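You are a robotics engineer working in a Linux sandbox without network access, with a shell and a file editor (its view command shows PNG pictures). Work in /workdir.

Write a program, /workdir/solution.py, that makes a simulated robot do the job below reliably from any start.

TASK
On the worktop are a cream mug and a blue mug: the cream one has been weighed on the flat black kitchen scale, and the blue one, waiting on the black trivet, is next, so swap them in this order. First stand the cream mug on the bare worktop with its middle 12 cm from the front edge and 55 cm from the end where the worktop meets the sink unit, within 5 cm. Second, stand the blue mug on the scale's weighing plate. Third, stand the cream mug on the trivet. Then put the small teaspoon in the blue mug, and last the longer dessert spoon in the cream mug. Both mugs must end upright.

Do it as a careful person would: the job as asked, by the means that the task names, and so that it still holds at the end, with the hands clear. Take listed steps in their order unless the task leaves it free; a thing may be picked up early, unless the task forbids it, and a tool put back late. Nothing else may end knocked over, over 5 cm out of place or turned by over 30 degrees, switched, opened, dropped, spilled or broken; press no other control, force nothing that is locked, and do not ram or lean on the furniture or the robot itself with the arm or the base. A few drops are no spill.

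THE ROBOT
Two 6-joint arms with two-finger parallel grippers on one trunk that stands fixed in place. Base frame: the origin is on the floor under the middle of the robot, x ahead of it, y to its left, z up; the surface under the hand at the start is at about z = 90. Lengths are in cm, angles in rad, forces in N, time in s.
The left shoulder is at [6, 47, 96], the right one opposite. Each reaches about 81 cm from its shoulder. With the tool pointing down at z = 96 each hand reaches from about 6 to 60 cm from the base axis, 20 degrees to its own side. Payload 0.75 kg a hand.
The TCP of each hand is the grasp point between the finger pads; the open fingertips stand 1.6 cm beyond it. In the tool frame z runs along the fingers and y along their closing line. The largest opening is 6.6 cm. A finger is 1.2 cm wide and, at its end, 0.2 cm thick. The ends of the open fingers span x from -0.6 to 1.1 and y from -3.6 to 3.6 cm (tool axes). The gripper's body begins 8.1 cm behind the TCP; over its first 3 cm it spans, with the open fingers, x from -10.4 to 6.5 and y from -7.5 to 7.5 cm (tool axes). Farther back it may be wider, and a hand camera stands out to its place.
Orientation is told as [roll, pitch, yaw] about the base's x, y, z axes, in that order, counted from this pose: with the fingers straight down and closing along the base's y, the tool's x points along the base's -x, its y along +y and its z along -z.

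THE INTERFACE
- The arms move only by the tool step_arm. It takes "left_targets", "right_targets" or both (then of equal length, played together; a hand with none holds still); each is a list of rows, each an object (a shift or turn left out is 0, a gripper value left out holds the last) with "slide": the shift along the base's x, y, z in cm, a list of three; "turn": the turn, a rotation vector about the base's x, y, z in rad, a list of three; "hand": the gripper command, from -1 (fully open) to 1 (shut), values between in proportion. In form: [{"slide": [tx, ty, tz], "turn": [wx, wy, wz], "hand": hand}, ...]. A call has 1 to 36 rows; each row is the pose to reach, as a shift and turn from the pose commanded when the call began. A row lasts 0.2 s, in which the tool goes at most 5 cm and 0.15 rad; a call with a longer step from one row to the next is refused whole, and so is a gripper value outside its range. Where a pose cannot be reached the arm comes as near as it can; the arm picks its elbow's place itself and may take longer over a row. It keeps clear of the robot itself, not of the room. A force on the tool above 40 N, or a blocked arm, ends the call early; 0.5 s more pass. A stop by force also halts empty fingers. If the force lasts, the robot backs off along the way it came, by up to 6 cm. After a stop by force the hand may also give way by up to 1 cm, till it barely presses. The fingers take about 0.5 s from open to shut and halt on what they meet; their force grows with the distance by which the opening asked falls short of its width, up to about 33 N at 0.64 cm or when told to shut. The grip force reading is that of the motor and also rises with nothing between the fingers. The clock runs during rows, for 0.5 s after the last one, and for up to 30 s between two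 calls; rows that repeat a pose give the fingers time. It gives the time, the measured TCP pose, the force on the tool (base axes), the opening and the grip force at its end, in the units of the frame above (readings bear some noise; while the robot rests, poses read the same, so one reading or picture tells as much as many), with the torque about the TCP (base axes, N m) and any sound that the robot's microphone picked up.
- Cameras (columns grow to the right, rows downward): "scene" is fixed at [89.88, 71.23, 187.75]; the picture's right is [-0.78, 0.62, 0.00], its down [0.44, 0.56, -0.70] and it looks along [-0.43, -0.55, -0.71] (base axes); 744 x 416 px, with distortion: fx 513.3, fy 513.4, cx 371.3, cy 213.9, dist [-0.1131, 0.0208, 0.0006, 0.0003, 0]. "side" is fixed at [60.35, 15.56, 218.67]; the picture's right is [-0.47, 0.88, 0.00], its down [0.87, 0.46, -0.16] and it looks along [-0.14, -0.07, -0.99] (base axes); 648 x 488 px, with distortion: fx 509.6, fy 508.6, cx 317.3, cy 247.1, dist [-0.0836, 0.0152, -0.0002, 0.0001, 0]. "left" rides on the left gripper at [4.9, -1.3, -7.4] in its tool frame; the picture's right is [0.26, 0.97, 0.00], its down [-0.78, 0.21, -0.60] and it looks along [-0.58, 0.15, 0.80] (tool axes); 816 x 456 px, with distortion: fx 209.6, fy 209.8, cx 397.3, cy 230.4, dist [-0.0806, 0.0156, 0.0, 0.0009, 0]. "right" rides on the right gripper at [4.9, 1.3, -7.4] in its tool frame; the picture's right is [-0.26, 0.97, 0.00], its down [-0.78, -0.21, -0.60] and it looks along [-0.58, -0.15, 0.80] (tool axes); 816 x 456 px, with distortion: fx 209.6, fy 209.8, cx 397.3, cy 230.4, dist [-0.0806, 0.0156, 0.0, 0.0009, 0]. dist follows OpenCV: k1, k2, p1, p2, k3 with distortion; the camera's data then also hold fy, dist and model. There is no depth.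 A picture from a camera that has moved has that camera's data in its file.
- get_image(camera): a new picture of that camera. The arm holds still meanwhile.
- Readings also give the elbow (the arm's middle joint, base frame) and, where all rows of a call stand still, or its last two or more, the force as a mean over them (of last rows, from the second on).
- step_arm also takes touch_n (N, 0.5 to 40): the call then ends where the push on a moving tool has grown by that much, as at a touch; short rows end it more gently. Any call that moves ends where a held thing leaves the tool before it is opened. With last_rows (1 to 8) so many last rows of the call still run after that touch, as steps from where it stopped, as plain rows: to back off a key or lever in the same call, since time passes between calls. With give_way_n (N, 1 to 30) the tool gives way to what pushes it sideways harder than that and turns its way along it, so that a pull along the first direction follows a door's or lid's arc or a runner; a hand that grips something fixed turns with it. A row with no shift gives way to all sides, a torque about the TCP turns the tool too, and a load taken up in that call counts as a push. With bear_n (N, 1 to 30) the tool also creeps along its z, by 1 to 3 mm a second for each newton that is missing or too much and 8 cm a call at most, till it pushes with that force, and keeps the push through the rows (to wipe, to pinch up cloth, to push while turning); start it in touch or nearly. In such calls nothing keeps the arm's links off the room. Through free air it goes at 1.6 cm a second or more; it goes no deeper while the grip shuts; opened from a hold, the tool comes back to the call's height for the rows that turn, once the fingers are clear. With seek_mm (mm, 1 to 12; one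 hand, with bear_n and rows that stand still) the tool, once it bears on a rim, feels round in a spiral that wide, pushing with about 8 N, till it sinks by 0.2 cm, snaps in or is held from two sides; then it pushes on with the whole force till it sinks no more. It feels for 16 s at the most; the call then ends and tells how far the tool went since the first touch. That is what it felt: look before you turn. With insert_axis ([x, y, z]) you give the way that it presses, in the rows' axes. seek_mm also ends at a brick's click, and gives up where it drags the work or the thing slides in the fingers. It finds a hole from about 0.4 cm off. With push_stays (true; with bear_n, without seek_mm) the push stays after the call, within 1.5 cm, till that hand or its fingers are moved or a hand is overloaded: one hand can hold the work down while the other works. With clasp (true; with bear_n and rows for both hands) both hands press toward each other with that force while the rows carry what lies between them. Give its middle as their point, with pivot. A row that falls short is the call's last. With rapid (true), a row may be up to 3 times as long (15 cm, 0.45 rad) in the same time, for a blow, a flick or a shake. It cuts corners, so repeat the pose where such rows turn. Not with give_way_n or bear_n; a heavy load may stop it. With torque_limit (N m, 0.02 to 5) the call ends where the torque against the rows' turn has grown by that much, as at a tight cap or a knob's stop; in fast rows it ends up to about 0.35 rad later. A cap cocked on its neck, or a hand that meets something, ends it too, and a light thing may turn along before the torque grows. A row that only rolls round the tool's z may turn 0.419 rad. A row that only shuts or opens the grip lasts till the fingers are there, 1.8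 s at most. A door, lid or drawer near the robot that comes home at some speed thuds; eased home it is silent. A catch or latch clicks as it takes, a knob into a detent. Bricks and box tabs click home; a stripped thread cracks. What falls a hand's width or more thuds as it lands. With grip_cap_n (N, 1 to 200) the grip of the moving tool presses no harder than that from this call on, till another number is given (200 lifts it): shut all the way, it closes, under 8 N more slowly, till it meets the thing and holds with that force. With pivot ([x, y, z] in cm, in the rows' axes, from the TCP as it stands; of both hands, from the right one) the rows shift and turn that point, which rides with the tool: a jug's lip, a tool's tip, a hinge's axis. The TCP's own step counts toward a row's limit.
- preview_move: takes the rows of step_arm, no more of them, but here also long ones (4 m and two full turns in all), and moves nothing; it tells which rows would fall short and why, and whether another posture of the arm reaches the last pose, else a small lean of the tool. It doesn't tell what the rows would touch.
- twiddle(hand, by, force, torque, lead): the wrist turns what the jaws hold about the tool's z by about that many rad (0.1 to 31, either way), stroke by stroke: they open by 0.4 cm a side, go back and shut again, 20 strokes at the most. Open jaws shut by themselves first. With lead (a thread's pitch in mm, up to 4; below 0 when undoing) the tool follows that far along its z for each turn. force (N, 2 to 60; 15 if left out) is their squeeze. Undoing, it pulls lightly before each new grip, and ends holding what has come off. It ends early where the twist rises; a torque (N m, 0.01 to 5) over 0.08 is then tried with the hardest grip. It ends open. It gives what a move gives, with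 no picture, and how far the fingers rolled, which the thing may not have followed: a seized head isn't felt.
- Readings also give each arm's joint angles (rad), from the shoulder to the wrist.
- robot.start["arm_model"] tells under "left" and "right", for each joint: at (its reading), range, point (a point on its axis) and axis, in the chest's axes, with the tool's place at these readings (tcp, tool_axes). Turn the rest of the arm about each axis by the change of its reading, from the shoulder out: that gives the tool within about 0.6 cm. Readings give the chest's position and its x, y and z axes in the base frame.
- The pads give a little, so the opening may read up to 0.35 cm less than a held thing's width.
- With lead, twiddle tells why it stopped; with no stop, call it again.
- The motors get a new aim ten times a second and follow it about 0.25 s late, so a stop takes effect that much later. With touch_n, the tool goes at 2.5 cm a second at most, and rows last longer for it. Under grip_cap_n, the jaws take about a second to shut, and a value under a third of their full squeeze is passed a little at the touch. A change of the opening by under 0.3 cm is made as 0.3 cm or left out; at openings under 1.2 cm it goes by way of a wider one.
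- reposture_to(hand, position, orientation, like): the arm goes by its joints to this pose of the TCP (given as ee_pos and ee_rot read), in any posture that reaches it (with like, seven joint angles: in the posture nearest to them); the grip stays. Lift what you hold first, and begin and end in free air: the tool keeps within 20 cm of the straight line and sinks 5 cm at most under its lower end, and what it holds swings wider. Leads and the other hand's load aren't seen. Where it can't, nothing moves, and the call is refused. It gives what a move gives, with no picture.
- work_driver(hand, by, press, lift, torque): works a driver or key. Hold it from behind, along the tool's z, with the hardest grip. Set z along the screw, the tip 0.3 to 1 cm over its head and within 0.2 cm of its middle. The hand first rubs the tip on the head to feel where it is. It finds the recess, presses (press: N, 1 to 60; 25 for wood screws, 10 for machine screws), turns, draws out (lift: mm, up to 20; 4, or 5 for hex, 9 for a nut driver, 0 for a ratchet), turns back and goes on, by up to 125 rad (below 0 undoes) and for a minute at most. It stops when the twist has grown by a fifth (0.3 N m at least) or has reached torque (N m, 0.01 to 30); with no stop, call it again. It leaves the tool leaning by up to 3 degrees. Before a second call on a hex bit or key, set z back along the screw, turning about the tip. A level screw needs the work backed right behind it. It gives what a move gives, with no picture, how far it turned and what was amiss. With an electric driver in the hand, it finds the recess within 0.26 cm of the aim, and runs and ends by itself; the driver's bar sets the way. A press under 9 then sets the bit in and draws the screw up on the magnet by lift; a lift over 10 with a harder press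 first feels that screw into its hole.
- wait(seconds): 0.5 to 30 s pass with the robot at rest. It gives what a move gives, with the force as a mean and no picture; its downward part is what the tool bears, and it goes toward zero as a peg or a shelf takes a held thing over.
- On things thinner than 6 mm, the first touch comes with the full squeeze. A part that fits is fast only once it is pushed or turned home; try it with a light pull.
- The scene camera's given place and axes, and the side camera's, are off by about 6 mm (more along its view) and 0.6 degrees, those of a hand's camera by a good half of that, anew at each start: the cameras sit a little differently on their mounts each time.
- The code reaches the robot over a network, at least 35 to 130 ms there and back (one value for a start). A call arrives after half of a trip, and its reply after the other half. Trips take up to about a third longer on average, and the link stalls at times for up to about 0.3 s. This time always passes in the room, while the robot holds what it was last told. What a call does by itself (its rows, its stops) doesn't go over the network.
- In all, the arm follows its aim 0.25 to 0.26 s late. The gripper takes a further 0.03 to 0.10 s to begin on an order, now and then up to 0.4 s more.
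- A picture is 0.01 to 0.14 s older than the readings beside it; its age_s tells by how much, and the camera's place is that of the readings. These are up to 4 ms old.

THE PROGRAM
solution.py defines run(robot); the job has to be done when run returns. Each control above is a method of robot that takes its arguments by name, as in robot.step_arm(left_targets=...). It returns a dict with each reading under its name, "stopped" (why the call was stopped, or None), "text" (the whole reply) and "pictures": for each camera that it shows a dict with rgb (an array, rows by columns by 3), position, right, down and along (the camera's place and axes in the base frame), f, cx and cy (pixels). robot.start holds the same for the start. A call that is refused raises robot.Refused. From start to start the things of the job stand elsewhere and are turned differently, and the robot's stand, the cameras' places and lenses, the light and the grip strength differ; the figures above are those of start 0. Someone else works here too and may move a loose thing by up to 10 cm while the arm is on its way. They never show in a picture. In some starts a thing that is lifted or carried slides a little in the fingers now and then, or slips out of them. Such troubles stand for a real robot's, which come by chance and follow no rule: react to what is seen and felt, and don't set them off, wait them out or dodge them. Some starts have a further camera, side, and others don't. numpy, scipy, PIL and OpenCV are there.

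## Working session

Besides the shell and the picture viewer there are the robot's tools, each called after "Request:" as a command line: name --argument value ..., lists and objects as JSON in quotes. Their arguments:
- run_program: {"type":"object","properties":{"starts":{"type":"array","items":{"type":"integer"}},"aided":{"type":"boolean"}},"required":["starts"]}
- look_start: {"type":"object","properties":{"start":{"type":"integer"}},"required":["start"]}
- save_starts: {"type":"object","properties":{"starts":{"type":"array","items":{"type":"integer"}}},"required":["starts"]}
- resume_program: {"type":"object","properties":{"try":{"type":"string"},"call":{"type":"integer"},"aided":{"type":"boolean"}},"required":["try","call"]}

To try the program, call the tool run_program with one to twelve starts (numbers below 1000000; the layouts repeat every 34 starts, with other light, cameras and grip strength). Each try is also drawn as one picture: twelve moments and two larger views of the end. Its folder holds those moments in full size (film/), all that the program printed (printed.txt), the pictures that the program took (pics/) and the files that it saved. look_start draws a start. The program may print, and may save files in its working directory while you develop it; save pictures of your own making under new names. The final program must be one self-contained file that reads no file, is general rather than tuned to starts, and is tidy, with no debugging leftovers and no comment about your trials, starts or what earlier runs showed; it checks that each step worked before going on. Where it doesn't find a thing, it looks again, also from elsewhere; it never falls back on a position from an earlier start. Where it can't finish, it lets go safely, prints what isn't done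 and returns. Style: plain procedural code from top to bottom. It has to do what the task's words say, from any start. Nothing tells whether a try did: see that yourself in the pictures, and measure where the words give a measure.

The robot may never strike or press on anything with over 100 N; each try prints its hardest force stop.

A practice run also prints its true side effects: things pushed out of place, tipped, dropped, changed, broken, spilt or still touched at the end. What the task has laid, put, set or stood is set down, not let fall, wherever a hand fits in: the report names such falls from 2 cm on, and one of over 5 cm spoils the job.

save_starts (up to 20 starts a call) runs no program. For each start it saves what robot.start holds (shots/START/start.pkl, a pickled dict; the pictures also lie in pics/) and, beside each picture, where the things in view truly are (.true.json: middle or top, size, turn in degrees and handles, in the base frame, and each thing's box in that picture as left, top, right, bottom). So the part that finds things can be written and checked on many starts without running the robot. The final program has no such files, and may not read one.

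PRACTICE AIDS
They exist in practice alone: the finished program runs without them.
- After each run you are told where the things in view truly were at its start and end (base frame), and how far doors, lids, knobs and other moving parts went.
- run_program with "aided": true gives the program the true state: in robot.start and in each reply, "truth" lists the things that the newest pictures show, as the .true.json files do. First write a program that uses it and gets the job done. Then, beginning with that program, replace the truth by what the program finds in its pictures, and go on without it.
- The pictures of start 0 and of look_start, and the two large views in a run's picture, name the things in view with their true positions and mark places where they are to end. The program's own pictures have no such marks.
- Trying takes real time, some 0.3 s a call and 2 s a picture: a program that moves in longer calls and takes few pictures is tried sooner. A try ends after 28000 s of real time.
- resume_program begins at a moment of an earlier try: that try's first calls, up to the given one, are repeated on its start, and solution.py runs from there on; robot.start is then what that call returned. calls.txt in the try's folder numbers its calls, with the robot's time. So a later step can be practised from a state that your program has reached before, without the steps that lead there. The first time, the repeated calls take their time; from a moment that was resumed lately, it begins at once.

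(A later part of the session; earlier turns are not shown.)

```bash
cd /workdir && cat src/d_see.py
```

```text
# ---------------------------------------------------------------- finding things in the pictures

def ball_points(balls):
    sphere = np.array([level(a) * np.cos(b) + UP * np.sin(b)
                       for a in np.arange(10) * np.pi / 5 for b in (-1.2, -0.6, 0, 0.6, 1.2)])
    balls = np.array(balls)
    return (balls[:, None, :3] + balls[:, None, 3:] * sphere).reshape(-1, 3)


def blank(view, mask, points):
    """Strike from a mask what the convex body with these points covers."""
    points = points[(points - view["position"]) @ view["axes"][2] > 0.2]
    if len(points) > 2:
        cv2.fillConvexPoly(mask, cv2.convexHull(project(view, points).astype(np.int32)), 0)


def prepared(world, view):
    """A view with a mask of what the robot leaves free, and with its brightness, yellowness and redness
    as measured against the worktop."""
    free = np.pad(np.ones(np.subtract(view["rgb"].shape[:2], 4), np.float32), 2)
    for hand, arm in world["arms"].items():
        position, rotation, _, points = true_chain(arm, arm["joints"], arm["grip"])
        for side in (1, -1):
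            finger = (np.linspace(*FINGER, 12).reshape(-1, 3) + [0, arm["opening"] / 2, 0]) * [1, side, 1]
            blank(view, free, finger @ rotation.T + position)
        if view.get("hand") != hand:
            blank(view, free, ball_points(balls_at(position, rotation)[:-2]))
            corners = [points[1] - 15 * UP, points[1], points[2], points[4], position - 12 * rotation[:, 2]]
            for a, b in zip(corners, corners[1:]):
                blank(view, free, ball_points([[*a, 6], [*b, 6]]))
    mix = np.array([[0.3, 0.5, 0.2], [0.5, 0.5, -1], [1, -1, 0]], np.float32)
    colour = np.log(blur(view["rgb"].astype(np.float32), 0.6) + 12) @ mix.T
    pixels = project(view, grid_of((34, 74, -40, 40), 1.0, TOP))
    worktop = sample(colour, pixels)[sample(free, pixels) > 0.5]
    if len(worktop) > 20:
        colour -= np.median(worktop[worktop[:, 0] >= np.percentile(worktop[:, 0], 30)], axis=0)
    return dict(view, free=free, colour=colour)


def steps_across(view, free, lines):
    """Mean change of colour from the right to the left of short lines in space, and whether each is in sight."""
    pixels = project(view, lines)
    along = np.gradient(pixels, axis=-2)
    gap = 0.7 + 0.13 * view["focal"][0] / length(lines - view["position"])[..., None]
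    normal = gap * along[..., ::-1] * [1, -1] / (length(along)[..., None] + 1e-6)
    steps = sample(view["colour"], pixels + normal) - sample(view["colour"], pixels - normal)
    return steps.mean(-2), sample(free, pixels).min(-1)


def sharpness(steps):
    """How plainly colour steps stand out from the grain, from 0 to 1."""
    strength = (steps ** 2) @ np.array([1 / 0.2, 1 / 0.06, 1 / 0.06], np.float32) ** 2
    return strength / (1 + strength)


def first_edge(views, lines):
    """The middle of the first of these parallel lines that shows as an edge along most of its length, or None."""
    steps, seen = zip(*(steps_across(view, view["free"], lines) for view in views))
    sharp = sharpness(1.5 * np.array(steps)) * seen
    pieces = maximum_filter1d(sharp, 5, axis=1).sum(0) / np.maximum(np.sum(seen, 0), 1)
    plain = np.minimum(pieces, 0.7).sum(1) / (np.max(seen, 0).sum(1) + 1)
    if plain.max() < 0.33:
        return None
    first = np.argmax(plain > 0.8 * plain.max())
    near = slice(max(first - 3, 0), first + 12)
    return np.average(lines[near].mean((1, 2)), 0, sharp[:, near].sum((0, 2)) ** 3)


def locate_worktop(world, views):
    """Find the front edge of the worktop, and its end at the sink unit."""
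    edge = first_edge(views, grid_of((AREA[0], 42, -48, 36), 0.2, TOP)[::-1].reshape(140, -1, 30, 3))
    if edge is None:
        return False
    lines = grid_of((0, 40, 26, AREA[3]), 0.2, TOP).swapaxes(0, 1).reshape(250, -1, 25, 3)
    end = first_edge(views, lines + [edge[0] + 1, 0, 0])
    if end is not None:
        world["edge"], world["end"] = edge[0], end[1]
    return end is not None


def free_of_mugs(world, view, names):
    """The mask of a view without what these mugs hide."""
    free = view["free"].copy()
    for mug in (world["things"][name] for name in names if name in world["things"]):
        ring = (MUG_RADIUS + 0.4) * level(np.arange(16) * np.pi / 8)
        blank(view, free, mug["at"] + np.r_[ring, ring + (MUG_HEIGHT + 0.4) * UP])
        blank(view, free, ball_points(mug_balls(mug)[1] + np.outer([-2, 2.5], [0, 0, 1, 0])))
    return free


def search_box(world):
    return np.round([world["edge"] - 1, world["edge"] - 1, world["end"], world["end"]]) + [0, 49, -100, 0]


def placed(points, poses):
    """Points turned by the yaw and moved to the x and y of each pose."""
    turned = np.einsum("nij,...j->n...i", turn(poses[:, 2:] * UP), points)
    return turned + at_height(poses, 0).reshape(-1, *[1] * (points.ndim - 1), 3)


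def pose_of(thing):
    """Its x, y and yaw, as a list of one pose."""
    return at_height([thing["at"]], thing["yaw"])


def stand_outline(name):
    """The upper edge of the scale or the trivet as short lines, counterclockwise."""
    angles = np.linspace(0, 2 * np.pi, 80, endpoint=False)
    if name == "trivet":
        return (TRIVET_RADIUS * level(angles)).reshape(16, 5, 3)
    (x0, y0), (x1, y1) = SCALE_BODY
    corners = at_height([[x0, y0], [x1, y0], [x1, y1], [x0, y1], [x0, y0]], 0)
    return np.concatenate([np.linspace(a, b, 24)[2:-2] for a, b in zip(corners, corners[1:])]).reshape(16, 5, 3)


def locate_stand(world, name, views):
    """Find the scale or the trivet as a dark shape on the worktop, then fit its outline."""
    things, other = world["things"], STANDS[1 - STANDS.index(name)]
    outline = stand_outline(name) + (TOP + STAND_HEIGHT - 0.2) * UP
    outward = np.cross(np.gradient(outline, axis=1), UP)
    outward /= length(outward)[..., None]
    masks = [free_of_mugs(world, view, MUGS) for view in views]

    def darkness(poses):
        total = 0
        for view, free in zip(views, masks):
            inner, outer = (project(view, placed((outline + gap * outward)[:, 2], poses)) for gap in (-1.5, 2.5))
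            darker = sample(view["colour"], outer)[..., 0] - sample(view["colour"], inner)[..., 0]
            total = total + ((np.tanh(darker / 0.5) - 0.4) * sample(free, inner) * sample(free, outer)).sum(1)
        return total

    def edges(poses):
        rim, sums = placed(outline, poses), []
        for view, free in zip(views, masks):
            steps, seen = steps_across(view, free, rim)
            seen = seen * (gap_to_stand(world, other, rim[:, :, 2]) > 2)
            sums.append([(sharpness(0.7 * steps) * seen).sum(1), seen.sum(1)])
        sharp, seen = np.sum(sums, axis=0)
        return sharp / (seen + 3)

    def fit(poses):
        return edges(poses) + 0.1 / (1 + length(poses[:, :2] - before[:2]) ** 2)

    before = pose_of(things[name])[0]
    poses = grid_of((-12, 12, -12, 12), 1.2, 0).reshape(-1, 3) + before
    poses = poses[gap_to_stand(world, other, poses) > 5]
    best, score = climb(fit, [before, *poses[np.argsort(-darkness(poses))[:10]]], [0.6, 0.6, 0.06], 6, 60)
    DBG.append((name, best, score))
    if score > 0.42:
        things[name] = {"at": at_height(best, TOP + STAND_HEIGHT), "yaw": best[2]}
    return score > 0.42


def feet_at(world, places):
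    """Where the feet of mugs at these level places would be: on a stand or on the worktop."""
    places = at_height(places, TOP)
    gaps = [gap_to_stand(world, name, places) if name in world["things"] else -np.ones(len(places)) for name in STANDS]
    return places + np.outer(np.min(gaps, axis=0) < 0, STAND_HEIGHT * UP)


def mug_tint(view, name):
    """How much each pixel has the colour of a mug, from 0 to 1."""
    bright, yellow, _ = np.moveaxis(view["colour"], -1, 0)
    cream = np.minimum(np.maximum((yellow - 0.04) / 0.14, (bright - 0.2) / 0.3), (bright + 0.9) / 0.4)
    return np.clip(cream if name == "cream mug" else (-yellow - 0.1) / 0.3, 0, 1)


def round_mugs(view, feet, around, radius, height):
    """Points round upright mugs. around is -1 to 1 over the wall that faces the camera, and 1 to 3 behind."""
    toward = (view["position"] - feet).reshape(-1, *[1] * np.ndim(around), 3)
    half = np.arccos(np.minimum(MUG_RADIUS / length(toward[..., :2]), 0.99))
    angle = np.arctan2(toward[..., 1], toward[..., 0]) + np.where(around <= 1, around * half,
                                                                   half + (around - 1) * (np.pi - half))
    return view["position"] - toward + radius[..., None] * level(angle) + height[..., None] * UP


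def mug_colouring(view, tint, free, feet):
    """Mean tint on the walls of mugs at these feet and just round them, and how much of the wall shows."""
    around, height = np.meshgrid(np.linspace(-0.7, 0.7, 4), [1.2, 3.5, 6, 8.3])
    wall = project(view, round_mugs(view, feet, around.ravel(), np.array(MUG_RADIUS), height.ravel()))
    around, height = np.array([[-1, -1, -1, -0.4, 0.4, 1, 1, 1, 1.6, 2, 2.4], [8, 4, 0, 0, 0, 0, 4, 8, 9.5, 9.5, 9.5]])
    halo = project(view, round_mugs(view, feet, around, np.array(MUG_RADIUS + 1.2), height))
    toward = view["position"] - feet - MUG_HEIGHT * UP
    seen = sample(free, wall) * (length(toward[:, :2]) / length(toward))[:, None]
    return (sample(tint, wall) * seen).mean(1), (sample(tint, halo) * sample(free, halo)).mean(1), seen.mean(1)


def mug_edges(view, free, feet):
    """Summed sharpness of the outlines of mugs at these feet, and how much of the outlines shows."""
    rise, sweep, ones = np.linspace(0.6, 9.3, 15), np.linspace(-0.93, 0.93, 15), np.ones(15)
    around, radius, height = np.array([
        [-ones, MUG_RADIUS * ones, rise], [ones, MUG_RADIUS * ones, rise], [sweep, (MUG_RADIUS - 0.1) * ones, 0.2 * ones],
        [sweep + 2, MUG_RADIUS * ones, MUG_HEIGHT * ones],
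        [sweep, (MUG_RADIUS - 0.3) * ones, MUG_HEIGHT * ones]]).swapaxes(0, 1).reshape(3, 15, 5)
    steps, seen = steps_across(view, free, round_mugs(view, feet, around, radius, height))
    return (sharpness(0.6 * steps) * seen).sum(1), seen.sum(1)


def handle_heading(views, tints, masks, foot, before):
    """The heading at which a mug's handle shows. Where it is hidden, the nearest to that known before, or None."""
    yaws = np.arange(72) * np.pi / 36
    loop = np.array([[4.9, 0, 8.0], [5.7, 0, 7.7], [6.4, 0, 6.9], [6.9, 0, 5.4], [6.5, 0, 3.8], [5.5, 0, 2.4]])
    points = placed(np.array([loop, loop + [2.2, 0, 0]]), np.c_[np.tile(foot[:2], (72, 1)), yaws]) + foot[2] * UP
    score, ring = 0, (MUG_RADIUS + 0.2) * level(yaws)
    for view, tint, free in zip(views, tints, masks):
        free, pixels = free.copy(), project(view, points)
        blank(view, free, foot + np.r_[ring - MUG_HEIGHT * UP, ring + MUG_HEIGHT * UP])
        (on, beyond), seen = sample(tint * free, pixels).swapaxes(0, 1), sample(free, pixels)[:, 0]
        score = score + np.maximum((on - (0.2 + 0.7 * beyond) * seen).sum(1), -0.4)
    score = (score + np.roll(score, 1) + np.roll(score, -1)) / 3
    if score.max() > 0.8:
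        return wrap(yaws[np.argmax(score)])
    return before and wrap(yaws[np.argmax(np.minimum(score, 0) + 0.6 * np.cos(yaws - before["yaw"]))])


def locate_mug(world, name, views):
    """Find an upright mug by its colour, then fit its outline."""
    things, other = world["things"], MUGS[1 - MUGS.index(name)]
    tints, masks = [mug_tint(view, name) for view in views], [view["free"] for view in views]

    def colouring(feet):
        wall, halo, seen = np.array([mug_colouring(*seen, feet) for seen in zip(views, tints, masks)]).swapaxes(0, 1)
        return (wall - halo * seen).sum(0) / (seen.sum(0) + 0.15)

    def fit(places):
        feet = feet_at(world, places)
        sharp, seen = np.sum([mug_edges(view, free, feet) for view, free in zip(views, masks)], axis=0)
        return sharp / (seen + 2) + 0.4 * colouring(feet)

    feet = feet_at(world, grid_of(search_box(world), 1.0, TOP).reshape(-1, 3))
    feet = feet[np.argsort(-colouring(feet))[:40]]
    if other in things:
        in_front = [length(things[other]["at"] - view["position"]) < length(feet[0] - view["position"]) for view in views]
        masks = [free_of_mugs(world, view, [other] if hides else []) for view, hides in zip(views, in_front)]
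    before = things.get(name)
    place, score = climb(fit, np.r_[feet, [before["at"] if before else feet[0]]][:, :2], [0.4, 0.4], 6, 80)
    foot = feet_at(world, [place])[0]
    DBG.append((name, foot, score, colouring(foot[None])[0]))
    if score < 0.62 or colouring(foot[None])[0] < 0.28:
        return False
    yaw = handle_heading(views, tints, masks, foot, before)
    if yaw is not None:
        things[name] = {"at": foot, "yaw": yaw}
    return yaw is not None


def spoon_points(size):
    """Points on a spoon whose handle runs from the tip of the bowl along x, and as many points just off it."""
    share = np.r_[np.linspace(0.04, 0.29, 6), np.linspace(0.38, 0.97, 12)]
    half = np.interp(share, [0, 0.04, 0.1, 0.18, 0.25, 0.3, 0.36, 0.75], [0, 0.055, 0.09, 0.103, 0.09, 0.06, 0.014, 0.028])
    height = np.interp(share, [0, 0.3, 0.45, 0.7, 1], [0.07, 0.06, 0.095, 0.07, 0.015])
    spine, across = size * np.c_[share, 0 * share, height], np.outer(half * size, [0, 1, 0])
    ends, outward = np.repeat(spine[[0, -1]], 3, 0), np.outer([-1, -1, -1, 1, 1, 1], [1, 0, 0])
    fan = np.outer([-0.2, 0, 0.2] * 2, [0, 1, 0])
    on = np.r_[spine + 0.5 * across, spine - 0.5 * across, ends + fan]
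    off = np.r_[spine + across + [0, 0.4, 0], spine - across - [0, 0.4, 0], ends + fan + (0.04 * size + 0.4) * outward]
    return np.array([on, off])


def oddness(world, view, other):
    """Maps, 1 cm over the worktop, of how much it differs from its surroundings (0 to 1), where it is bare,
    and where it is in sight."""
    grid = grid_of(search_box(world), CELL / 2, TOP + 1)
    pixels, things = project(view, grid), world["things"]
    colour = cv2.resize(sample(view["colour"], pixels), None, fx=0.5, fy=0.5, interpolation=cv2.INTER_AREA)[..., :2]
    free = free_of_mugs(world, view, MUGS)
    seen = sample(free, pixels[::2, ::2])
    for name in STANDS:
        rim = placed(stand_outline(name).reshape(-1, 3) * 1.04, pose_of(things[name]))[0]
        blank(view, free, np.r_[rim + TOP * UP, rim + (TOP + STAND_HEIGHT) * UP])
    if other in things:
        blank(view, free, placed(spoon_points(SPOONS[other])[1], pose_of(things[other]))[0] + TOP * UP)
    dark = cv2.dilate(cv2.erode((colour[..., 0] < -0.7).astype(np.uint8), np.ones((23, 23))), np.ones((29, 29)))
    beneath = on_worktop(view["position"], grid[::2, ::2] - view["position"])
    bare = sample(free, pixels[::2, ::2]) * (beneath[..., 0] > world["edge"] + 0.5) * (dark == 0)
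    colour, weight = blur(colour, 0.7), bare
    for reach in np.array([4, 2.5, 2]) / CELL:
        ground = blur(colour * weight[..., None], reach) / (blur(weight, reach)[..., None] + 1e-4)
        strength = length((colour - ground) / SC) ** 2
        weight = bare / (1 + strength) ** 3
    return np.dstack([bare * strength / (1 + strength), bare, seen]).astype(np.float32)


def locate_spoon(world, name, views):
    """Find a spoon that lies on the worktop, and tell it from the other by its size."""
    things, (other,) = world["things"], set(SPOONS) - {name}
    maps, box = [oddness(world, view, other) for view in views], search_box(world)

    def fit(poses, size=SPOONS[name]):
        points, sums = placed(spoon_points(size), poses) + TOP * UP, []
        for view, chart in zip(views, maps):
            cells = (on_worktop(view["position"] - UP, points - view["position"]) - box[::2]) / CELL - 0.5
            (on, on_bare, seen), (off, off_bare, _) = sample(chart, cells[..., ::-1]).transpose(1, 3, 0, 2)
            sums.append([(on * off_bare - off * on_bare).sum(1), seen.sum(1)])
        contrast, seen = np.sum(sums, axis=0)
        return contrast / (seen + 12)

    odd, _, seen = np.moveaxis(blur(np.sum(maps, axis=0), 0.8 / CELL), -1, 0)
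    blobs = (odd / (seen + 0.2))[::4, ::4]
    peaks = np.column_stack(np.unravel_index(np.argsort(-blobs, axis=None)[:60], blobs.shape))
    bowls = (4 * peaks + 0.5) * CELL + box[::2]
    poses = [at_height(bowl - 0.17 * SPOONS[name] * level(yaw)[:2], yaw) for bowl in bowls for yaw in np.arange(0, 6.28, 0.06)]
    before = pose_of(things[name]) if name in things else np.zeros((1, 3))
    poses = np.array([*poses, *before])
    best, score = climb(lambda poses: fit(poses) + 0.07 / (1 + length((poses - before)[:, :2]) ** 2),
                        np.r_[poses[np.argsort(-fit(poses))[:30]], before], [0.5, 0.5, 0.05], 7, 100)
    shifts = np.linspace(-6, 6, 13)[:, None] * level(best[2])
    rival = climb(lambda poses: fit(poses, SPOONS[other]), best + shifts, [0.3, 0.3, 0.02], 4, 40)[1]
    DBG.append((name, best, score, rival))
    if score > max(0.2, rival):
        things[name] = {"at": at_height(best, TOP), "yaw": wrap(best[2])}
    return score > max(0.2, rival)
```

```bash
cd /workdir && cat src/e_job.py
```

```text
# ---------------------------------------------------------------- keeping clear

def balls_at(position, rotation):
    return np.c_[GRIPPER[:, :3] @ rotation.T + position, GRIPPER[:, 3]]


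def mug_balls(mug):
    body = mug["at"] + UP * MUG_HEIGHT / 2
    return np.array([[*body, MUG_RADIUS], [*(body + (MUG_HANDLE - 2) * level(mug["yaw"])), 2.0]])


def gap_to_mugs(world, balls, but=None):
    """The least distance from balls to the standing mugs and their handles."""
    gaps = []
    for name in set(MUGS) - {but}:
        for *middle, radius in mug_balls(world["things"][name]):
            beside = length(balls[:, :2] - middle[:2]) - radius
            above = balls[:, 2] - middle[2] - MUG_HEIGHT / 2
            gaps.append(np.where(above > 0, np.hypot(np.maximum(beside, 0), above), beside) - balls[:, 3])
    return np.min(gaps)


def gap_to_stand(world, name, points):
    """Level distance from points to the scale or the trivet; negative over it."""
    stand = world["things"][name]
    local = ((points - stand["at"]) @ turn(UP * stand["yaw"]))[..., :2]
    if name == "trivet":
        return length(local) - TRIVET_RADIUS
    beyond = np.maximum(SCALE_BODY[0] - local, local - SCALE_BODY[1])
    return length(np.maximum(beyond, 0)) + np.minimum(beyond.max(-1), 0)


def free_worktop(world, name):
    """Places on a grid over the worktop, and how much bare room a mug would have round it at each."""
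    things = world["things"]
    places = grid_of((world["edge"], world["edge"] + 42, world["end"] - 88, world["end"]), 0.5, TOP).reshape(-1, 3)
    gaps = [places[:, 0] - world["edge"], world["end"] - places[:, 1],
            gap_to_stand(world, "scale", places), gap_to_stand(world, "trivet", places)]
    gaps += [length((places - things[other]["at"])[:, :2]) - MUG_HANDLE - 2 for other in set(MUGS) - {name}]
    for spoon, size in SPOONS.items():
        for share in np.linspace(0.1, 1, 10) if spoon in things else ():
            part = things[spoon]["at"] + share * size * level(things[spoon]["yaw"])
            gaps.append(length((places - part)[:, :2]) - size * (0.1 if share < 0.35 else 0.035))
    return places, np.min(gaps, axis=0) - MUG_RADIUS


def raised(arm, position, rotation, z):
    """The point at height z over a position, drawn back toward the shoulder as far as the reach demands."""
    for back in range(0, 40, 2):
        point = at_height(position - back * level(heading_to(arm, position)), max(z, position[2]))
        if posture(arm, point, rotation)[1] < 0.6:
            break
    return point


def travel(world, hand, position, rotation):
    """Move an empty hand to a pose, over the top of everything unless the way is short."""
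    arm = world["arms"][hand]
    here, facing_now = pose(arm)
    if length((position - here)[:2]) > 5 or length(turn_of(rotation @ facing_now.T)) > 0.4:
        if here[2] < SAFE_HEIGHT - 1:
            move(world, hand, raised(arm, here, facing_now, SAFE_HEIGHT), facing_now)
        if position[2] < SAFE_HEIGHT - 1:
            move(world, hand, raised(arm, position, rotation, SAFE_HEIGHT), rotation)
    move(world, hand, position, rotation, within=0.5)


def rest(world, hand):
    """Take a hand out of the way, to its own side."""
    arm = world["arms"][hand]
    position = at_height(arm["shoulder"] + [25, 0, 0], SAFE_HEIGHT + 2)
    if length(pose(arm)[0] - position) > 4:
        travel(world, hand, position, facing(arm, position, 0.0))


def other_hand(hand):
    return HANDS[1 - HANDS.index(hand)]


def nearer_first(world, point):
    return sorted(HANDS, key=lambda hand: reach_to(world["arms"][hand], point))


def look_at(world, hand, point, distance, tilt):
    """A picture by a hand that stands at the safe height, this far short of a point."""
    arm = world["arms"][hand]
    reach = np.clip(reach_to(arm, point) - distance, 18, 42 + 18 * np.sin(tilt))
    position = at_height(arm["shoulder"] + reach * level(heading_to(arm, point)), SAFE_HEIGHT)
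    travel(world, hand, position, facing(arm, position, tilt))
    return look(world, hand)


def find(world, names, views=()):
    """Find things in these and new fixed views, then from more and more places, till all are found."""
    views = [*views, *(look(world, name) for name in world["fixed"])]
    names = [name for name in names if not locate(world, name, views)]
    lookouts = [(hand, np.array([x, y * side, TOP])) for x, y in ((50, 8), (36, 20), (48, 32), (34, 2))
                for hand, side in zip(HANDS, (1, -1))]
    while names:
        if not lookouts:
            raise Trouble(f"the {names[0]} cannot be found")
        hand, point = lookouts.pop(0)
        rest(world, other_hand(hand))
        views = [*views[-3:], look_at(world, hand, point, 14, 0.3)]
        names = [name for name in names if not locate(world, name, views)]


# ---------------------------------------------------------------- moving a mug

def rim_pinch(arm, foot, tilt, side):
    """Pose of a tool that leans by tilt and pinches the rim at one side of a mug standing on foot."""
    depth = np.interp(tilt, [0.5, 0.75], [3.0, 2.3])
    near, far = -0.7 / np.cos(tilt), depth * np.sin(tilt) + 0.5 * np.cos(tilt)
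    offset = (np.sqrt((MUG_RADIUS - MUG_WALL) ** 2 - (far - near) ** 2 / 4) + MUG_RADIUS) / 2
    heading = heading_to(arm, foot) + side * np.arcsin(offset / reach_to(arm, foot))
    along = level(heading) * np.sin(tilt) - UP * np.cos(tilt)
    position = (foot + UP * MUG_HEIGHT + side * offset * level(heading + np.pi / 2)
                - (far + near) / 2 * level(heading) + (depth - FINGERTIP) * along)
    return position, facing(arm, position, tilt)


def can_pinch(world, hand, name, foot, tilt, side):
    position, rotation = rim_pinch(world["arms"][hand], foot, tilt, side)
    return (can_reach(world["arms"][hand], position + 3 * UP, rotation)
            and gap_to_mugs(world, balls_at(position, rotation), name) > 0.5)


def parking_goal(world):
    return np.array([world["edge"] + PARKING[0], world["end"] - PARKING[1], TOP])


def place_for(world, name, stand):
    """Where the foot of a mug is to go: the middle of a stand, or bare worktop as near the goal as there is room."""
    if stand:
        return world["things"][stand]["at"]
    places, room = free_worktop(world, name)
    distance = length(places - parking_goal(world))
    best = np.argmax(np.minimum(room, 1.8) - 0.5 * distance - 10 * np.maximum(distance - 3.3, 0))
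    if room[best] < 0.3:
        raise Trouble("the place on the worktop is not free")
    return places[best]


def plan_carry(world, name, stand):
    """Hand, tilt and side of the most upright pinch that reaches a mug and its place, and the shift from that place.

    A far place on a stand is taken a little toward the arm. If no arm reaches both, the shift leads to
    a bare spot from which the other arm can go on.
    """
    mug, goal = world["things"][name], place_for(world, name, stand)
    pinches = [(hand, tilt, side) for tilt in np.radians(np.arange(16, 56, 3)) for hand in nearer_first(world, goal)
               for side in (1, -1)
               if abs(wrap(heading_to(world["arms"][hand], mug["at"]) + side * np.pi / 2 - mug["yaw"])) > 1.2
               and can_pinch(world, hand, name, mug["at"], tilt, side)]
    for hand, tilt, side in pinches:
        for slack in (0, np.interp(tilt, [0.55, 0.85], [0, 3.4]) if stand else 0):
            shift = -slack * level(heading_to(world["arms"][hand], goal))
            if can_pinch(world, hand, name, goal + shift, tilt, side):
                return hand, tilt, side, shift
    places, room = free_worktop(world, name)
    places = places[room > 3]
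    farthest = np.max([length(places[:, :2] - arm["shoulder"][:2]) for arm in world["arms"].values()], axis=0)
    for place in places[np.argsort(farthest + 0.3 * length(places - mug["at"]))[:200:20]]:
        for hand, tilt, side in pinches:
            if length(place - mug["at"]) > 5 and can_pinch(world, hand, name, place, tilt, side):
                return hand, tilt, side, place - goal
    raise Trouble(f"the {name} is out of reach")


def hover(arm, position):
    """A point from which the hand's camera sees the whole of the mug that it would pinch at position."""
    return position + 6 * UP - 4 * level(heading_to(arm, position))


def pinch_rim(world, hand, name, tilt, side):
    """Take hold of a mug, unless it turns out not to stand where it did. Tells whether it is held."""
    arm, planned = world["arms"][hand], world["things"][name]
    position, rotation = rim_pinch(arm, planned["at"], tilt, side)
    set_opening(world, hand, FULL_OPENING)
    travel(world, hand, hover(arm, position), rotation)
    for height in (3, 0):
        if not locate(world, name, [look(world, hand)]) or length(world["things"][name]["at"] - planned["at"]) > 1.5:
            return False
        position, rotation = rim_pinch(arm, world["things"][name]["at"], tilt, side)
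        if height:
            move(world, hand, position + height * UP, rotation, 2, within=0.3)
    set_opening(world, hand, 3.2)
    move(world, hand, position, rotation, 1.5, free=False)
    if pose(arm)[0][2] < position[2] + 1.2:
        if length(pose(arm)[0] - position) > 0.35:
            move(world, hand, position, rotation, 1.5)
        set_opening(world, hand, 0)
    if 0.25 < arm["opening"] < 1.8:
        return True
    let_go(world, hand)
    return False


def let_go(world, hand):
    """Open the fingers on a rim gently and lift them out of the mug."""
    arm = world["arms"][hand]
    position, rotation = pose(arm)
    step(world, hand, [{"hand": 1 - 2 * opening / FULL_OPENING} for opening in (0.4, 0.8, 1.2, 1.7, 2.4, 3.2)])
    arm["load"] = 0.0
    move(world, hand, position + 3.5 * UP, rotation, 1.5)
    set_opening(world, hand, FULL_OPENING)
    move(world, hand, hover(arm, position), rotation)


def way_for_mug(world, name, start, goal):
    """Places for a carried mug's foot to pass: low, and round the other mug; over it only if there is no other way."""
    start, goal = at_height(start, TOP + STAND_HEIGHT + 2.4), at_height(goal, TOP + STAND_HEIGHT + 2.4)
    across = np.cross(UP, goal - start) / max(length(goal - start), 1)
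    balls = mug_balls(dict(world["things"][name], at=np.zeros(3)))
    needed = min(2.0, *(gap_to_mugs(world, balls + [*end, 0], name) - 0.5 for end in (start, goal)))
    for detour in (0, 3, -3, 6, -6, 10, -10, 14, -14):
        middle = (start + goal) / 2 + detour * across
        feet = np.r_[np.linspace(start, middle, 8), np.linspace(middle, goal, 8)]
        if middle[0] > world["edge"] + 5 and min(gap_to_mugs(world, balls + [*foot, 0], name) for foot in feet) > needed:
            return [start, middle, goal] if detour else [start, goal]
    return [start + MUG_HEIGHT * UP, goal + MUG_HEIGHT * UP, goal]


def carry_mug(world, hand, name, stand, tilt, side, shift):
    """Carry the held mug to its place and set it down there. It ends early if the mug slips out."""
    arm, mug = world["arms"][hand], world["things"][name]
    arm["load"], here = 1.0, mug["at"]
    extra = pose(arm)[0][2] - rim_pinch(arm, here, tilt, side)[0][2]

    def bring(foot, speed, **options):
        position, rotation = rim_pinch(arm, foot + extra * UP, tilt, side)
        position = raised(arm, position, rotation, position[2])
        return not move(world, hand, position, rotation, speed, **options) and arm["opening"] > 0.25

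    goal = place_for(world, name, stand) + shift
    for _ in range(3):
        if not all(bring(foot, 2.0) for foot in way_for_mug(world, name, here, goal)):
            break
        here, views = goal, [look(world, camera) for camera in (hand, *world["fixed"])]
        if stand and locate(world, stand, views) and length(place_for(world, name, stand) + shift - goal) > 1.0:
            goal = place_for(world, name, stand) + shift
            if not can_pinch(world, hand, name, goal, tilt, side):
                goal = mug["at"]
            continue
        bring(goal - 0.6 * UP, 1.0, free=False)
        break
    world["things"][name] = dict(mug, at=goal)
    let_go(world, hand)


def stands_right(world, name, stand):
    mug = world["things"][name]
    if stand:
        return np.abs(mug["at"] - world["things"][stand]["at"]) @ [0, 0, 1] < 0.5 and np.abs(mug["at"] - world["things"][stand]["at"]).max() < 3.3
    return mug["at"][2] < TOP + 0.5 and length(mug["at"] - parking_goal(world)) < 4.3


def stand_mug(world, name, stand):
    """Stand a mug on the scale or the trivet, or with no stand at its place on the worktop."""
    views = []
    for _ in range(8):
        find(world, [*MUGS, "scale", "trivet"], views)
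        if stands_right(world, name, stand):
            return
        hand, tilt, side, shift = plan_carry(world, name, stand)
        rest(world, other_hand(hand))
        if pinch_rim(world, hand, name, tilt, side):
            carry_mug(world, hand, name, stand, tilt, side, shift)
        views = [look(world, hand)]
    raise Trouble(f"the {name} does not get to its place")


# ---------------------------------------------------------------- moving a spoon

def handle_pinches(spoon):
    """Poses that pinch a lying spoon's handle with the bowl on the camera's side, the most upright first."""
    along, across = level(spoon["yaw"]), level(spoon["yaw"] + np.pi / 2)
    leans = [(a, b, twist) for a in (0, 0.2, -0.2, 0.4, -0.4) for b in (0, 0.18, -0.18, 0.35, -0.35)
             for twist in (0, 0.16, -0.16)]
    for a, b, twist in sorted(leans, key=lambda lean: np.abs(lean) @ [1, 2, 1]):
        z = (a * along + b * across - UP) / length(a * along + b * across - UP)
        y = np.cross(z, -level(spoon["yaw"] + twist))
        tips = spoon["at"] + SPOON_GRIP * along + UP * (0.4 * abs(a) + abs(b))
        yield tips - FINGERTIP * z, np.column_stack([np.cross(y, z), y, z]) / [length(y), length(y), 1]


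def spoon_in_tool(spoon, position, rotation):
    """Where the tip of the bowl is in the tool once the fingers have shut on the handle at this pose."""
    return (spoon["at"] + 0.7 * UP - position) @ rotation * [1, 0, 1]


def dip_poses(world, hand, mug, tip):
    """Rotation of a tool from which the held spoon hangs down, and its positions over and in a mug; or None."""
    arm, floor = world["arms"][hand], world["things"][mug]["at"] + MUG_FLOOR * UP
    upright = np.pi / 2 - np.arctan2(tip[2] - 0.9, tip[0])
    for tilt in upright + np.array([-0.15, 0, -0.3, 0.15, 0.3]):
        rotation = facing(arm, floor, tilt)
        inside = floor - rotation @ tip
        over = inside + (MUG_HEIGHT - MUG_FLOOR + 2) * UP
        if tilt < 1.9 and can_reach(arm, over, rotation) and gap_to_mugs(world, balls_at(inside, rotation), mug) > 0.5:
            return rotation, over, inside
    return None


def plan_spoon(world, name, mug):
    """A hand and a pinch that can both take a spoon and put it in the mug."""
    spoon = world["things"][name]
    for hand in nearer_first(world, spoon["at"]):
        for position, rotation in handle_pinches(spoon):
            if (gap_to_mugs(world, balls_at(position, rotation)) > 1.0
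                    and all(can_reach(world["arms"][hand], position + z * UP, rotation) for z in (0, 4))
                    and dip_poses(world, hand, mug, spoon_in_tool(spoon, position, rotation))):
                return hand, position, rotation
    raise Trouble(f"the {name} is out of reach")


def pinch_handle(world, name, mug):
    """Take hold of a spoon, unless it turns out not to lie where it did. Gives the hand, or None."""
    planned = world["things"][name]
    hand, position, rotation = plan_spoon(world, name, mug)
    arm = world["arms"][hand]
    set_opening(world, hand, FULL_OPENING)
    travel(world, hand, position + 4 * UP, rotation)
    if not locate(world, name, [look(world, hand)]):
        return None
    spoon = world["things"][name]
    shift = spoon["at"] - planned["at"] + SPOON_GRIP * (level(spoon["yaw"]) - level(planned["yaw"]))
    if length(shift) > 1.5 or abs(wrap(spoon["yaw"] - planned["yaw"])) > 0.2:
        return None
    set_opening(world, hand, 3.2)
    move(world, hand, position + shift + 1.5 * UP, rotation, 1.5, within=0.3)
    move(world, hand, position + shift - 0.25 * UP, rotation, 1.0, free=False)
    set_opening(world, hand, 0)
    arm["spoon"] = spoon_in_tool(spoon, *pose(arm))
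    if 0.15 < arm["opening"] < 1.8:
        return hand
    set_opening(world, hand, 3.2)
    move(world, hand, position + 4 * UP, rotation, 1.5)
    return None


def dip_spoon(world, hand, name, mug):
    """Carry the held spoon to the mug and stand it in there. It ends early if the spoon slips out."""
    arm, watcher = world["arms"][hand], other_hand(hand)
    position, rotation = pose(arm)
    hanging, over, inside = dip_poses(world, hand, mug, arm["spoon"])
    near = over - 8 * level(heading_to(arm, over))
    way = [(position + 3 * UP, rotation), (raised(arm, position, rotation, TOP + 15), rotation),
           (near, facing(arm, near, 1.2)), (over, hanging)]
    for _ in range(3):
        if any(move(world, hand, *goal, 2.5) or arm["opening"] < 0.15 for goal in way):
            break
        find(world, [mug], [look(world, watcher)])
        before, (hanging, over, inside) = over, dip_poses(world, hand, mug, arm["spoon"])
        if length(over - before) > 1.5:
            way = [(over, hanging)]
            continue
        move(world, hand, over, hanging, 1.5, within=0.3)
        move(world, hand, inside, hanging, 1.5, free=False)
        look(world, watcher)
        break
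    position, rotation = pose(arm)
    step(world, hand, [{"hand": 1 - 2 * opening / FULL_OPENING} for opening in (0.5, 1, 1.5, 2, 3, 4, 5, FULL_OPENING)])
    move(world, hand, position - 10 * rotation[:, 2] + 3 * UP, rotation, 1.5)


def put_spoon(world, name, mug):
    for _ in range(8):
        find(world, [name, *MUGS])
        spoon = world["things"][name]
        middle = spoon["at"] + SPOONS[name] / 2 * level(spoon["yaw"])
        hand = nearer_first(world, middle)[0]
        rest(world, other_hand(hand))
        find(world, [name], [look_at(world, hand, middle, 3, 0.0)])
        hand = pinch_handle(world, name, mug)
        if hand:
            look_at(world, other_hand(hand), world["things"][mug]["at"], 24, 0.85)
            dip_spoon(world, hand, name, mug)
            if spoon_is_in(world, hand, name, mug):
                return
    raise Trouble(f"the {name} does not get into the {mug}")


def run(robot):
    steps = [("standing the cream mug on the worktop", stand_mug, "cream mug", None),
             ("standing the blue mug on the scale", stand_mug, "blue mug", "scale"),
             ("standing the cream mug on the trivet", stand_mug, "cream mug", "trivet"),
             ("putting the teaspoon in the blue mug", put_spoon, "teaspoon", "blue mug"),
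             ("putting the dessert spoon in the cream mug", put_spoon, "dessert spoon", "cream mug")]
    world, views = set_up(robot)
    try:
        survey(world, views)
        while steps:
            _, action, thing, place = steps[0]
            action(world, thing, place)
            steps.pop(0)
    except (Trouble, robot.Refused) as trouble:
        print(f"Not done, as {trouble}:", "; ".join(words for words, *_ in steps))
    for hand in HANDS:
        rest(world, hand)
```

```bash
cd /workdir && cat dev/mk.sh dev/dbg.py dev/offline.py dev/data.py dev/truthfind.py dev/t_run.py dev/t_spoon.py
```

```text
cd /workdir
case $1 in
 truth) cat src/[abce]_*.py dev/truthfind.py dev/dbg.py > solution.py;;
 dbg) cat src/[a-y]_*.py dev/dbg.py > solution.py;;
 final) cat src/[a-y]_*.py > solution.py;;
esac
import pickle, time
np.set_printoptions(linewidth=200,suppress=True,precision=2)
LOGF=open('log.txt','w'); CALLS=[]; LAST={}; LOOKS=[]
def say(*a): print(*a,file=LOGF); LOGF.flush()
def brief(T):
    out=[]
    for t in T or []:
        if t['name'] in('mug','teaspoon','spoon','kitchen scale pan') or (t['name']=='trivet' and 'top' in t):
            out.append((t['name'],tuple(t.get('centre',t.get('top'))),t['yaw'],t.get('tilt')))
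    return out
class Rec:
    def __init__(s,r): s.r=r; s.start=r.start; s.Refused=r.Refused; CALLS.append(('start',{},{a:b for a,b in r.start.items()})); LAST['truth']=r.start.get('truth')
    def __getattr__(s,n):
        def f(**k):
            r=getattr(s.r,n)(**k); CALLS.append((n,k,{a:b for a,b in r.items() if a not in('pictures',)}))
            if r.get('truth') is not None:
                LAST['truth']=r['truth']; seen=LAST.setdefault('seen',[])
                for b in brief(r['truth']):
                    if not any(b[0]==o[0] and length(np.array(b[1])-o[1])<0.25 and abs(b[2]-o[2])<3 and b[3]==o[3] for o in seen):
                        seen.append(b); say('      T',len(CALLS)-1,*b)
            if 'clock' in r: LAST['r']=r
            if r.get('stopped'): say('   STOP',len(CALLS)-1,r['stopped'])
            extra=[a for a in r if 'sound' in a or 'heard' in a]
            if extra: say('   SOUND',[r[a] for a in extra])
            return r
        return f
def dump(): pickle.dump({'calls':CALLS,'looks':LOOKS,'world':LAST.get('world')},open('calls.pkl','wb'))
def tr(name): return [t for t in LAST['truth'] or [] if t['name']==name]
_move=move
def move(world,hand,position,rotation,*a,**k):
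    n=len(CALLS); s=_move(world,hand,position,rotation,*a,**k); arm=world['arms'][hand]; p,R=pose(arm)
    say(f'  move {hand[0]} #{len(CALLS)-1} x{len(CALLS)-n} t={LAST["r"]["clock"]}',np.array(position).round(1),'err',p-position,np.degrees(turn_of(R@rotation.T)).round(1),'lag',((arm['command']-arm['joints'])*1000).round(),'w',arm['opening'],'F',LAST['r'][hand+'_ft_force'])
    return s
_so=set_opening
def set_opening(world,hand,o):
    _so(world,hand,o)
    if o==0: say('  shut',world['arms'][hand]['opening'],LAST['r'][hand+'_grasp_force'])
_hv=hand_view
def hand_view(world,hand,picture):
    arm=world['arms'][hand]; p0,R0=pose(arm); c=_hv(world,hand,picture); p,R=pose(arm)
    say(f'  view {hand[0]} #{len(CALLS)-1}',c['matched'],'dp',p-p0,'dr',np.degrees(turn_of(R@R0.T)).round(1),'grip',arm['grip'])
    return c
def stack():
    import sys; f=sys._getframe(2); out=[]
    while f and f.f_code.co_name!='run': out.append(f.f_code.co_name); f=f.f_back
    return [o for o in out if not o.startswith('<') and o!='g']
def keep(world,name,c,where):
    import copy
    LOOKS.append({'name':name,'call':len(CALLS)-1,'cam':{k:v for k,v in c.items() if k in('axes','position','focal','centre','dist','hand','matched')},'png':cv2.imencode('.png',c['rgb'])[1].tobytes(),'truth':LAST['truth'],'where':where,
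      'arms':copy.deepcopy(world['arms']),'things':copy.deepcopy(world.get('things'))})
_look=look
def look(world,name):
    c=_look(world,name); keep(world,name,c,stack()); return c
_set_up=set_up
def set_up(robot):
    world,views=_set_up(robot); LAST['world']={'map':world['map']}
    for n,v in zip([*world['fixed'],*HANDS],views): keep(world,n,v,['start'])
    return world,views
def traced(name):
    f=globals().get(name)
    if f is None: return
    def g(world,*a,**k):
        if name in('stand_mug','put_spoon'): say('==',name,*a)
        r=f(world,*a,**k); say(' ->',name,*[x for x in a if isinstance(x,str)],str(r if name!='plan_spoon' else (r[0],r[1],r[2][:,2])).replace('np.float64','').replace('array',''),f'cpu {time.process_time():.0f}'); return r
    globals()[name]=g
for _n in('stand_mug','put_spoon','plan_carry','plan_spoon','pinch_rim','pinch_handle','way_for_mug','spoon_is_in'): traced(_n)
_run=run
def run(robot):
    try: _run(Rec(robot))
    finally: dump()
import sys; sys.path.insert(0,'/workdir/dev')
import glob, pickle, json
exec(''.join(open(f).read() for f in sorted(glob.glob('/workdir/src/[a-y]_*.py'))))
from geo import start, truth, save
np.set_printoptions(linewidth=200,suppress=True,precision=2)
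DBG=[]; DBG2=[]
class Fake:
    def __init__(s,st): s.start=st
from offline import *
import os
def load(run):
    d=pickle.load(open(f'/workdir/runs/{run}/calls.pkl','rb'))
    for l in d['looks']:
        l['view']=dict(l['cam'],rgb=cv2.imdecode(np.frombuffer(l['png'],np.uint8),1))
    return d
def sheet(name,ims,cols,sc=1.0,labels=None):
    ims=[cv2.resize(i,None,fx=sc,fy=sc,interpolation=cv2.INTER_AREA if sc<1 else cv2.INTER_CUBIC) for i in ims]
    ims=[np.dstack([i]*3) if i.ndim==2 else i for i in ims]
    w=max(i.shape[1] for i in ims); h=max(i.shape[0] for i in ims)
    W=np.zeros((h*((len(ims)+cols-1)//cols),w*cols,3),np.uint8)
    for k,i in enumerate(ims):
        i=np.ascontiguousarray(i.astype(np.uint8))
        if labels: cv2.putText(i,str(labels[k]),(3,13),0,0.45,(255,0,0),1)
        W[(k//cols)*h:(k//cols)*h+i.shape[0],(k%cols)*w:(k%cols)*w+i.shape[1]]=i
    save(name,W)
def cached(s,noside=0): return pickle.load(open(f'/workdir/cache/{s}_{noside}.pkl','rb'))
def true_world(T):
    g=lambda n:[t for t in T if t['name']==n]
    out={}
    ms=[]
    for t in g('mug'):
        a=np.radians(t['yaw']); ms.append({'at':at_height(np.array(t['centre'])-1.85*level(a),round(t['foot_top_z'][0],1)),'yaw':a,'tilt':t['tilt']})
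    out['mugs']=sorted(ms,key=lambda m:-m['at'][1])
    for n,k in(('teaspoon','teaspoon'),('dessert spoon','spoon')):
        for t in g(k):
            a=wrap(np.radians(t['yaw'])+np.pi); out[n]={'at':at_height(np.array(t['centre'])-SPOONS[n]/2*level(a),t['foot_top_z'][0]),'yaw':a,'tilt':t['tilt']}
    for n,k in(('scale','kitchen scale pan'),('trivet','trivet')):
        for t in g(k):
            if 'top' in t: out[n]={'at':np.array(t['top']),'yaw':np.radians(t['yaw']+90)}
            elif n not in out: out[n]={'at':np.array(t['centre'])+0.9*UP,'yaw':np.radians(t['yaw']+90)}
    for t in g('clear worktop end'): out['edge'],out['end']=t['top'][0]-33,t['top'][1]+36
    return out
def start_truth(s):
    t=true_world(truth(s)); t['cream mug'],t['blue mug']=t['mugs']; return t
def ortho(v,box,cell,z=TOP,img=None):
    px=project(v,grid_of(box,cell,z)); im=sample(v['rgb'] if img is None else img,px)
    return im*(in_picture(v,px)[...,None] if im.ndim==3 else in_picture(v,px))
def ready(s,noside=0):
    w,V=cached(s,noside); return w,[prepared(w,v) for v in V]
def crop(v,P,size,img=None,out=160):
    c=project(v,np.array(P,float)); r=size*v['focal'][0]/max((np.array(P)-v['position'])@v['axes'][2],1)
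    g=np.stack(np.meshgrid(np.linspace(-r,r,out)+c[0],np.linspace(-r,r,out)+c[1]),-1).astype(np.float32)
    return cv2.remap(v['rgb'] if img is None else img,g,None,cv2.INTER_CUBIC),(lambda X:(project(v,X)-c+r)/(2*r)*(out-1))
def groups(run):
    d=load(run); G=[]; W={}
    for l in d['looks']:
        l['view']=prepared({'arms':l['arms']},l['view'])
        if G and l['call']<=G[-1][-1]['call']+1: G[-1].append(l)
        else: G.append([l])
    return d,G
def match_truth(l):
    T=true_world(l['truth']); old=l['things'] or {}
    ms=T['mugs']
    if len(ms)==2:
        if not old or MUGS[1] not in old: T['cream mug'],T['blue mug']=ms
        else:
            c=lambda a,b:min(length(a['at']-old[MUGS[0]]['at']),length(b['at']-old[MUGS[1]]['at']))
            T['cream mug'],T['blue mug']=ms if c(*ms)<c(*ms[::-1]) else ms[::-1]
    elif ms and old: T[min(MUGS,key=lambda n:length(old[n]['at']-ms[0]['at']))]=ms[0]
    return T
def true_thing(world,name):
    if name in MUGS:
        ms=tr('mug')
        if not ms: return None
        def st(t):
            a=np.radians(t['yaw']); return {'at':at_height(np.array(t['centre'])-1.85*level(a),round(t['foot_top_z'][0],1)),'yaw':a,'tilt':t['tilt']}
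        ms=[st(t) for t in ms]
        old=world['things']
        if len(old)<6:
            return sorted(ms,key=lambda m:-m['at'][1])[MUGS.index(name)]
        oth=MUGS[1-MUGS.index(name)]
        if len(ms)==2: return max(ms,key=lambda m:length(m['at']-old[oth]['at'])-length(m['at']-old[name]['at']))
        return ms[0] if length(ms[0]['at']-old[oth]['at'])>length(ms[0]['at']-old[name]['at']) else None
    if name in SPOONS:
        t=tr({'teaspoon':'teaspoon','dessert spoon':'spoon'}[name])
        if not t: return None
        t=t[0]; a=wrap(np.radians(t['yaw'])+np.pi)
        return {'at':at_height(np.array(t['centre'])-SPOONS[name]/2*level(a),t['foot_top_z'][0]),'yaw':a,'tilt':t['tilt']}
    t=[t for t in tr({'scale':'kitchen scale pan','trivet':'trivet'}[name]) if 'top' in t]
    return {'at':np.array(t[0]['top']),'yaw':np.radians(t[0]['yaw']+90)} if t else None
def locate(world,name,views):
    t=true_thing(world,name)
    if t is None: say(' not seen',name); return False
    old=world['things'].get(name)
    if old is None or length(old['at']-t['at'])>0.5: say(' at',name,t['at'],round(np.degrees(t['yaw'])),t.get('tilt'),'was',old and old['at'])
    world['things'][name]=t; return True
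def survey(world,views):
    w=tr('clear worktop end')[0]['top']; world['edge'],world['end']=w[0]-33,w[1]+36; world['things']={}
    find(world,[*MUGS,'scale','trivet',*SPOONS],views)
def spoon_is_in(world,hand,name,mug):
    look(world,other_hand(hand)); look(world,'scene')
    t=tr({'teaspoon':'teaspoon','dessert spoon':'spoon'}[name]); say(' spoon',t)
    return bool(t) and length((np.array(t[0]['centre'])-world['things'][mug]['at'])[:2])<5 and t[0]['centre'][2]>96
import sys,time,copy; sys.path.insert(0,'/workdir/dev')
from data import *
import offline
from multiprocessing import Pool
np.set_printoptions(threshold=100000); cv2.setNumThreads(1)
def one(run):
    d,G=groups(run); T0=match_truth(G[0][0]); out=[]
    for g in G[1:]:
      for noside in (0,1):
        ls=[l for l in g if not(noside and l['name']=='side')]
        if noside and len(ls)==len(g): continue
        l=ls[-1]; T=match_truth(l); where=l['where'][0] if l['where'][0]!='find' else 'f_'+l['where'][1]
        if where in('look_at','pinch_handle','dip_spoon'): continue
        w={'edge':T0['edge'],'end':T0['end'],'things':copy.deepcopy(l['things'])}; V=[x['view'] for x in ls]
        names=MUGS+STANDS
        if where=='pinch_rim': names=[min([n for n in MUGS if n in T],key=lambda n:length(T[n]['at']+12*UP-pose(l['arms'][l['name']])[0]-5*pose(l['arms'][l['name']])[1][:,2]))]
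        if where=='carry_mug':
            names=STANDS
            for n in MUGS:
                if n in T: w['things'][n]=T[n]
        for n in names:
            if n not in T: continue
            DBG.clear(); ok=(locate_mug if n in MUGS else locate_stand)(w,n,V); r=DBG[-1]
            e=r[1][:2]-T[n]['at'][:2]
            false=0
            if n in MUGS:
                w2=dict(w,things=copy.deepcopy(w['things'])); w2['things'].pop(n); DBG.clear(); V2=[]
                for v in V: V2.append(dict(v,free=free_of_mugs({'things':T},v,[n])))
                locate_mug(w2,n,V2); false=DBG[-1][2]*(DBG[-1][3]>0.28)
            out.append((run,l['call'],where,noside,n,ok,len(DBG),e,np.degrees(wrap(w['things'][n]['yaw']-T[n]['yaw'])) if n!='trivet' else 0,r[2],r[-1],false))
    return out
runs=sys.argv[1:] or ['008_start0']+['009_start%d'%s for s in(1,2,5,8,12,15)]
with Pool(2) as p: R=sum(p.map(one,runs),[])
for key in sorted({(r[2]=='pinch_rim',r[3],r[4]) for r in R}):
    X=np.array([[length(r[7]),abs(r[8]),r[9],r[10],r[11]] for r in R if (r[2]=='pinch_rim',r[3],r[4])==key])
    print(key,len(X),'err',np.median(X[:,0]).round(2),X[:,0].max().round(2),'yaw',X[:,1].max().round(),'min',X[:,2:4].min(0),'false',np.sort(X[:,4])[-2:],'med',np.median(X[:,2]).round(2))
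B=[r for r in R if not r[5] or length(r[7])>1.2 or abs(r[8])>25]
print(len(B))
for r in B[:14]: print(*r[:8],round(r[8]),round(r[9],2),round(r[10],2))
import sys,time,copy; sys.path.insert(0,'/workdir/dev')
from data import *
import offline,os; offline.SC=eval(os.environ.get('SC','[0.28,0.04]'))
from multiprocessing import Pool
np.set_printoptions(threshold=100000); cv2.setNumThreads(1)
def err(b,t):
    g=lambda at,yaw: at[:2]+SPOON_GRIP*level(yaw)[:2]
    e=at_height(g(b,b[2])-g(t['at'],t['yaw']),0)@turn(UP*t['yaw']); return [e[0],e[1],np.degrees(wrap(b[2]-t['yaw']))]
def one(job):
    s,n=job
    w,V=ready(s,n); T=start_truth(s); DBG.clear(); w.update(edge=T['edge'],end=T['end'],things={k:T[k] for k in MUGS+STANDS}); t=time.time()
    r=[s,n]
    res={}
    for name in [*SPOONS,'dessert spoon']:
        if name not in w['things']: ok=locate_spoon(w,name,V); _,b,sc,rv=DBG[-1]; res[name]=[*err(b,T[name]),sc,sc-rv]
    r+=res['dessert spoon']+res['teaspoon']
    r.append(time.time()-t)
    w['things'].update({k:T[k] for k in SPOONS})
    V2=[]
    for v in V:
        f=v['free'].copy()
        for k in SPOONS: blank(v,f,ball_points([[*(T[k]['at']+a*level(T[k]['yaw'])),2.5] for a in (2,SPOONS[k]-1)]))
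        V2.append(dict(v,free=f))
    for k in SPOONS: w['things'].pop(k)
    DBG.clear(); locate_spoon(w,'teaspoon',V2)
    return r+[DBG[-1][2] if DBG else 0]
def run_one(run):
    d,G=groups(run); T0=match_truth(G[0][0]); out=[]
    for l in d['looks']:
        if l['where'][0]=='pinch_handle' or (l['where'][0]=='look_at' and l['arms'][l['name']]['opening']>6 and min(a['opening'] for a in l['arms'].values())>6):
            T=match_truth(l); w={'edge':T0['edge'],'end':T0['end'],'things':copy.deepcopy(l['things'])}
            n=min([k for k in SPOONS if k in T],key=lambda k:length(T[k]['at']+6*level(T[k]['yaw'])-l['view']['position']))
            if n=='dessert spoon': w['things'].pop('teaspoon')
            DBG.clear(); locate_spoon(w,n,[l['view']]); _,b,sc,rv=DBG[-1]
            out.append([int(run.split('start')[1]),l['call'],l['where'][0]=='pinch_handle',*err(b,T[n]),sc,sc-rv])
    return out
with Pool(2) as p:
  if sys.argv[1]=='s':
    R=np.array(p.map(one,[(s,n) for s in range(60) for n in(0,1)]))
    print(R.min(0)); print(R.max(0)); print(np.median(R,0)); B=R[(np.abs(R[:,[2,3,7,8]]).max(1)>1.3)|(R[:,[5,10]].min(1)<0.22)|(R[:,[6,11]].min(1)<0.02)]
    print(len(B)); print(B[:6])
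  else:
    R=np.array(sum(p.map(run_one,sys.argv[2:] or ['008_start0']+['009_start%d'%s for s in(1,2,5,8,12,15)]),[]))
    for k in(0,1): X=R[R[:,2]==k]; print(X.min(0)); print(X.max(0)); print(np.median(X,0))
    print(R[(np.abs(R[:,3:5]).max(1)>0.7)|(R[:,6]<0.22)|(R[:,7]<0.02)])
```

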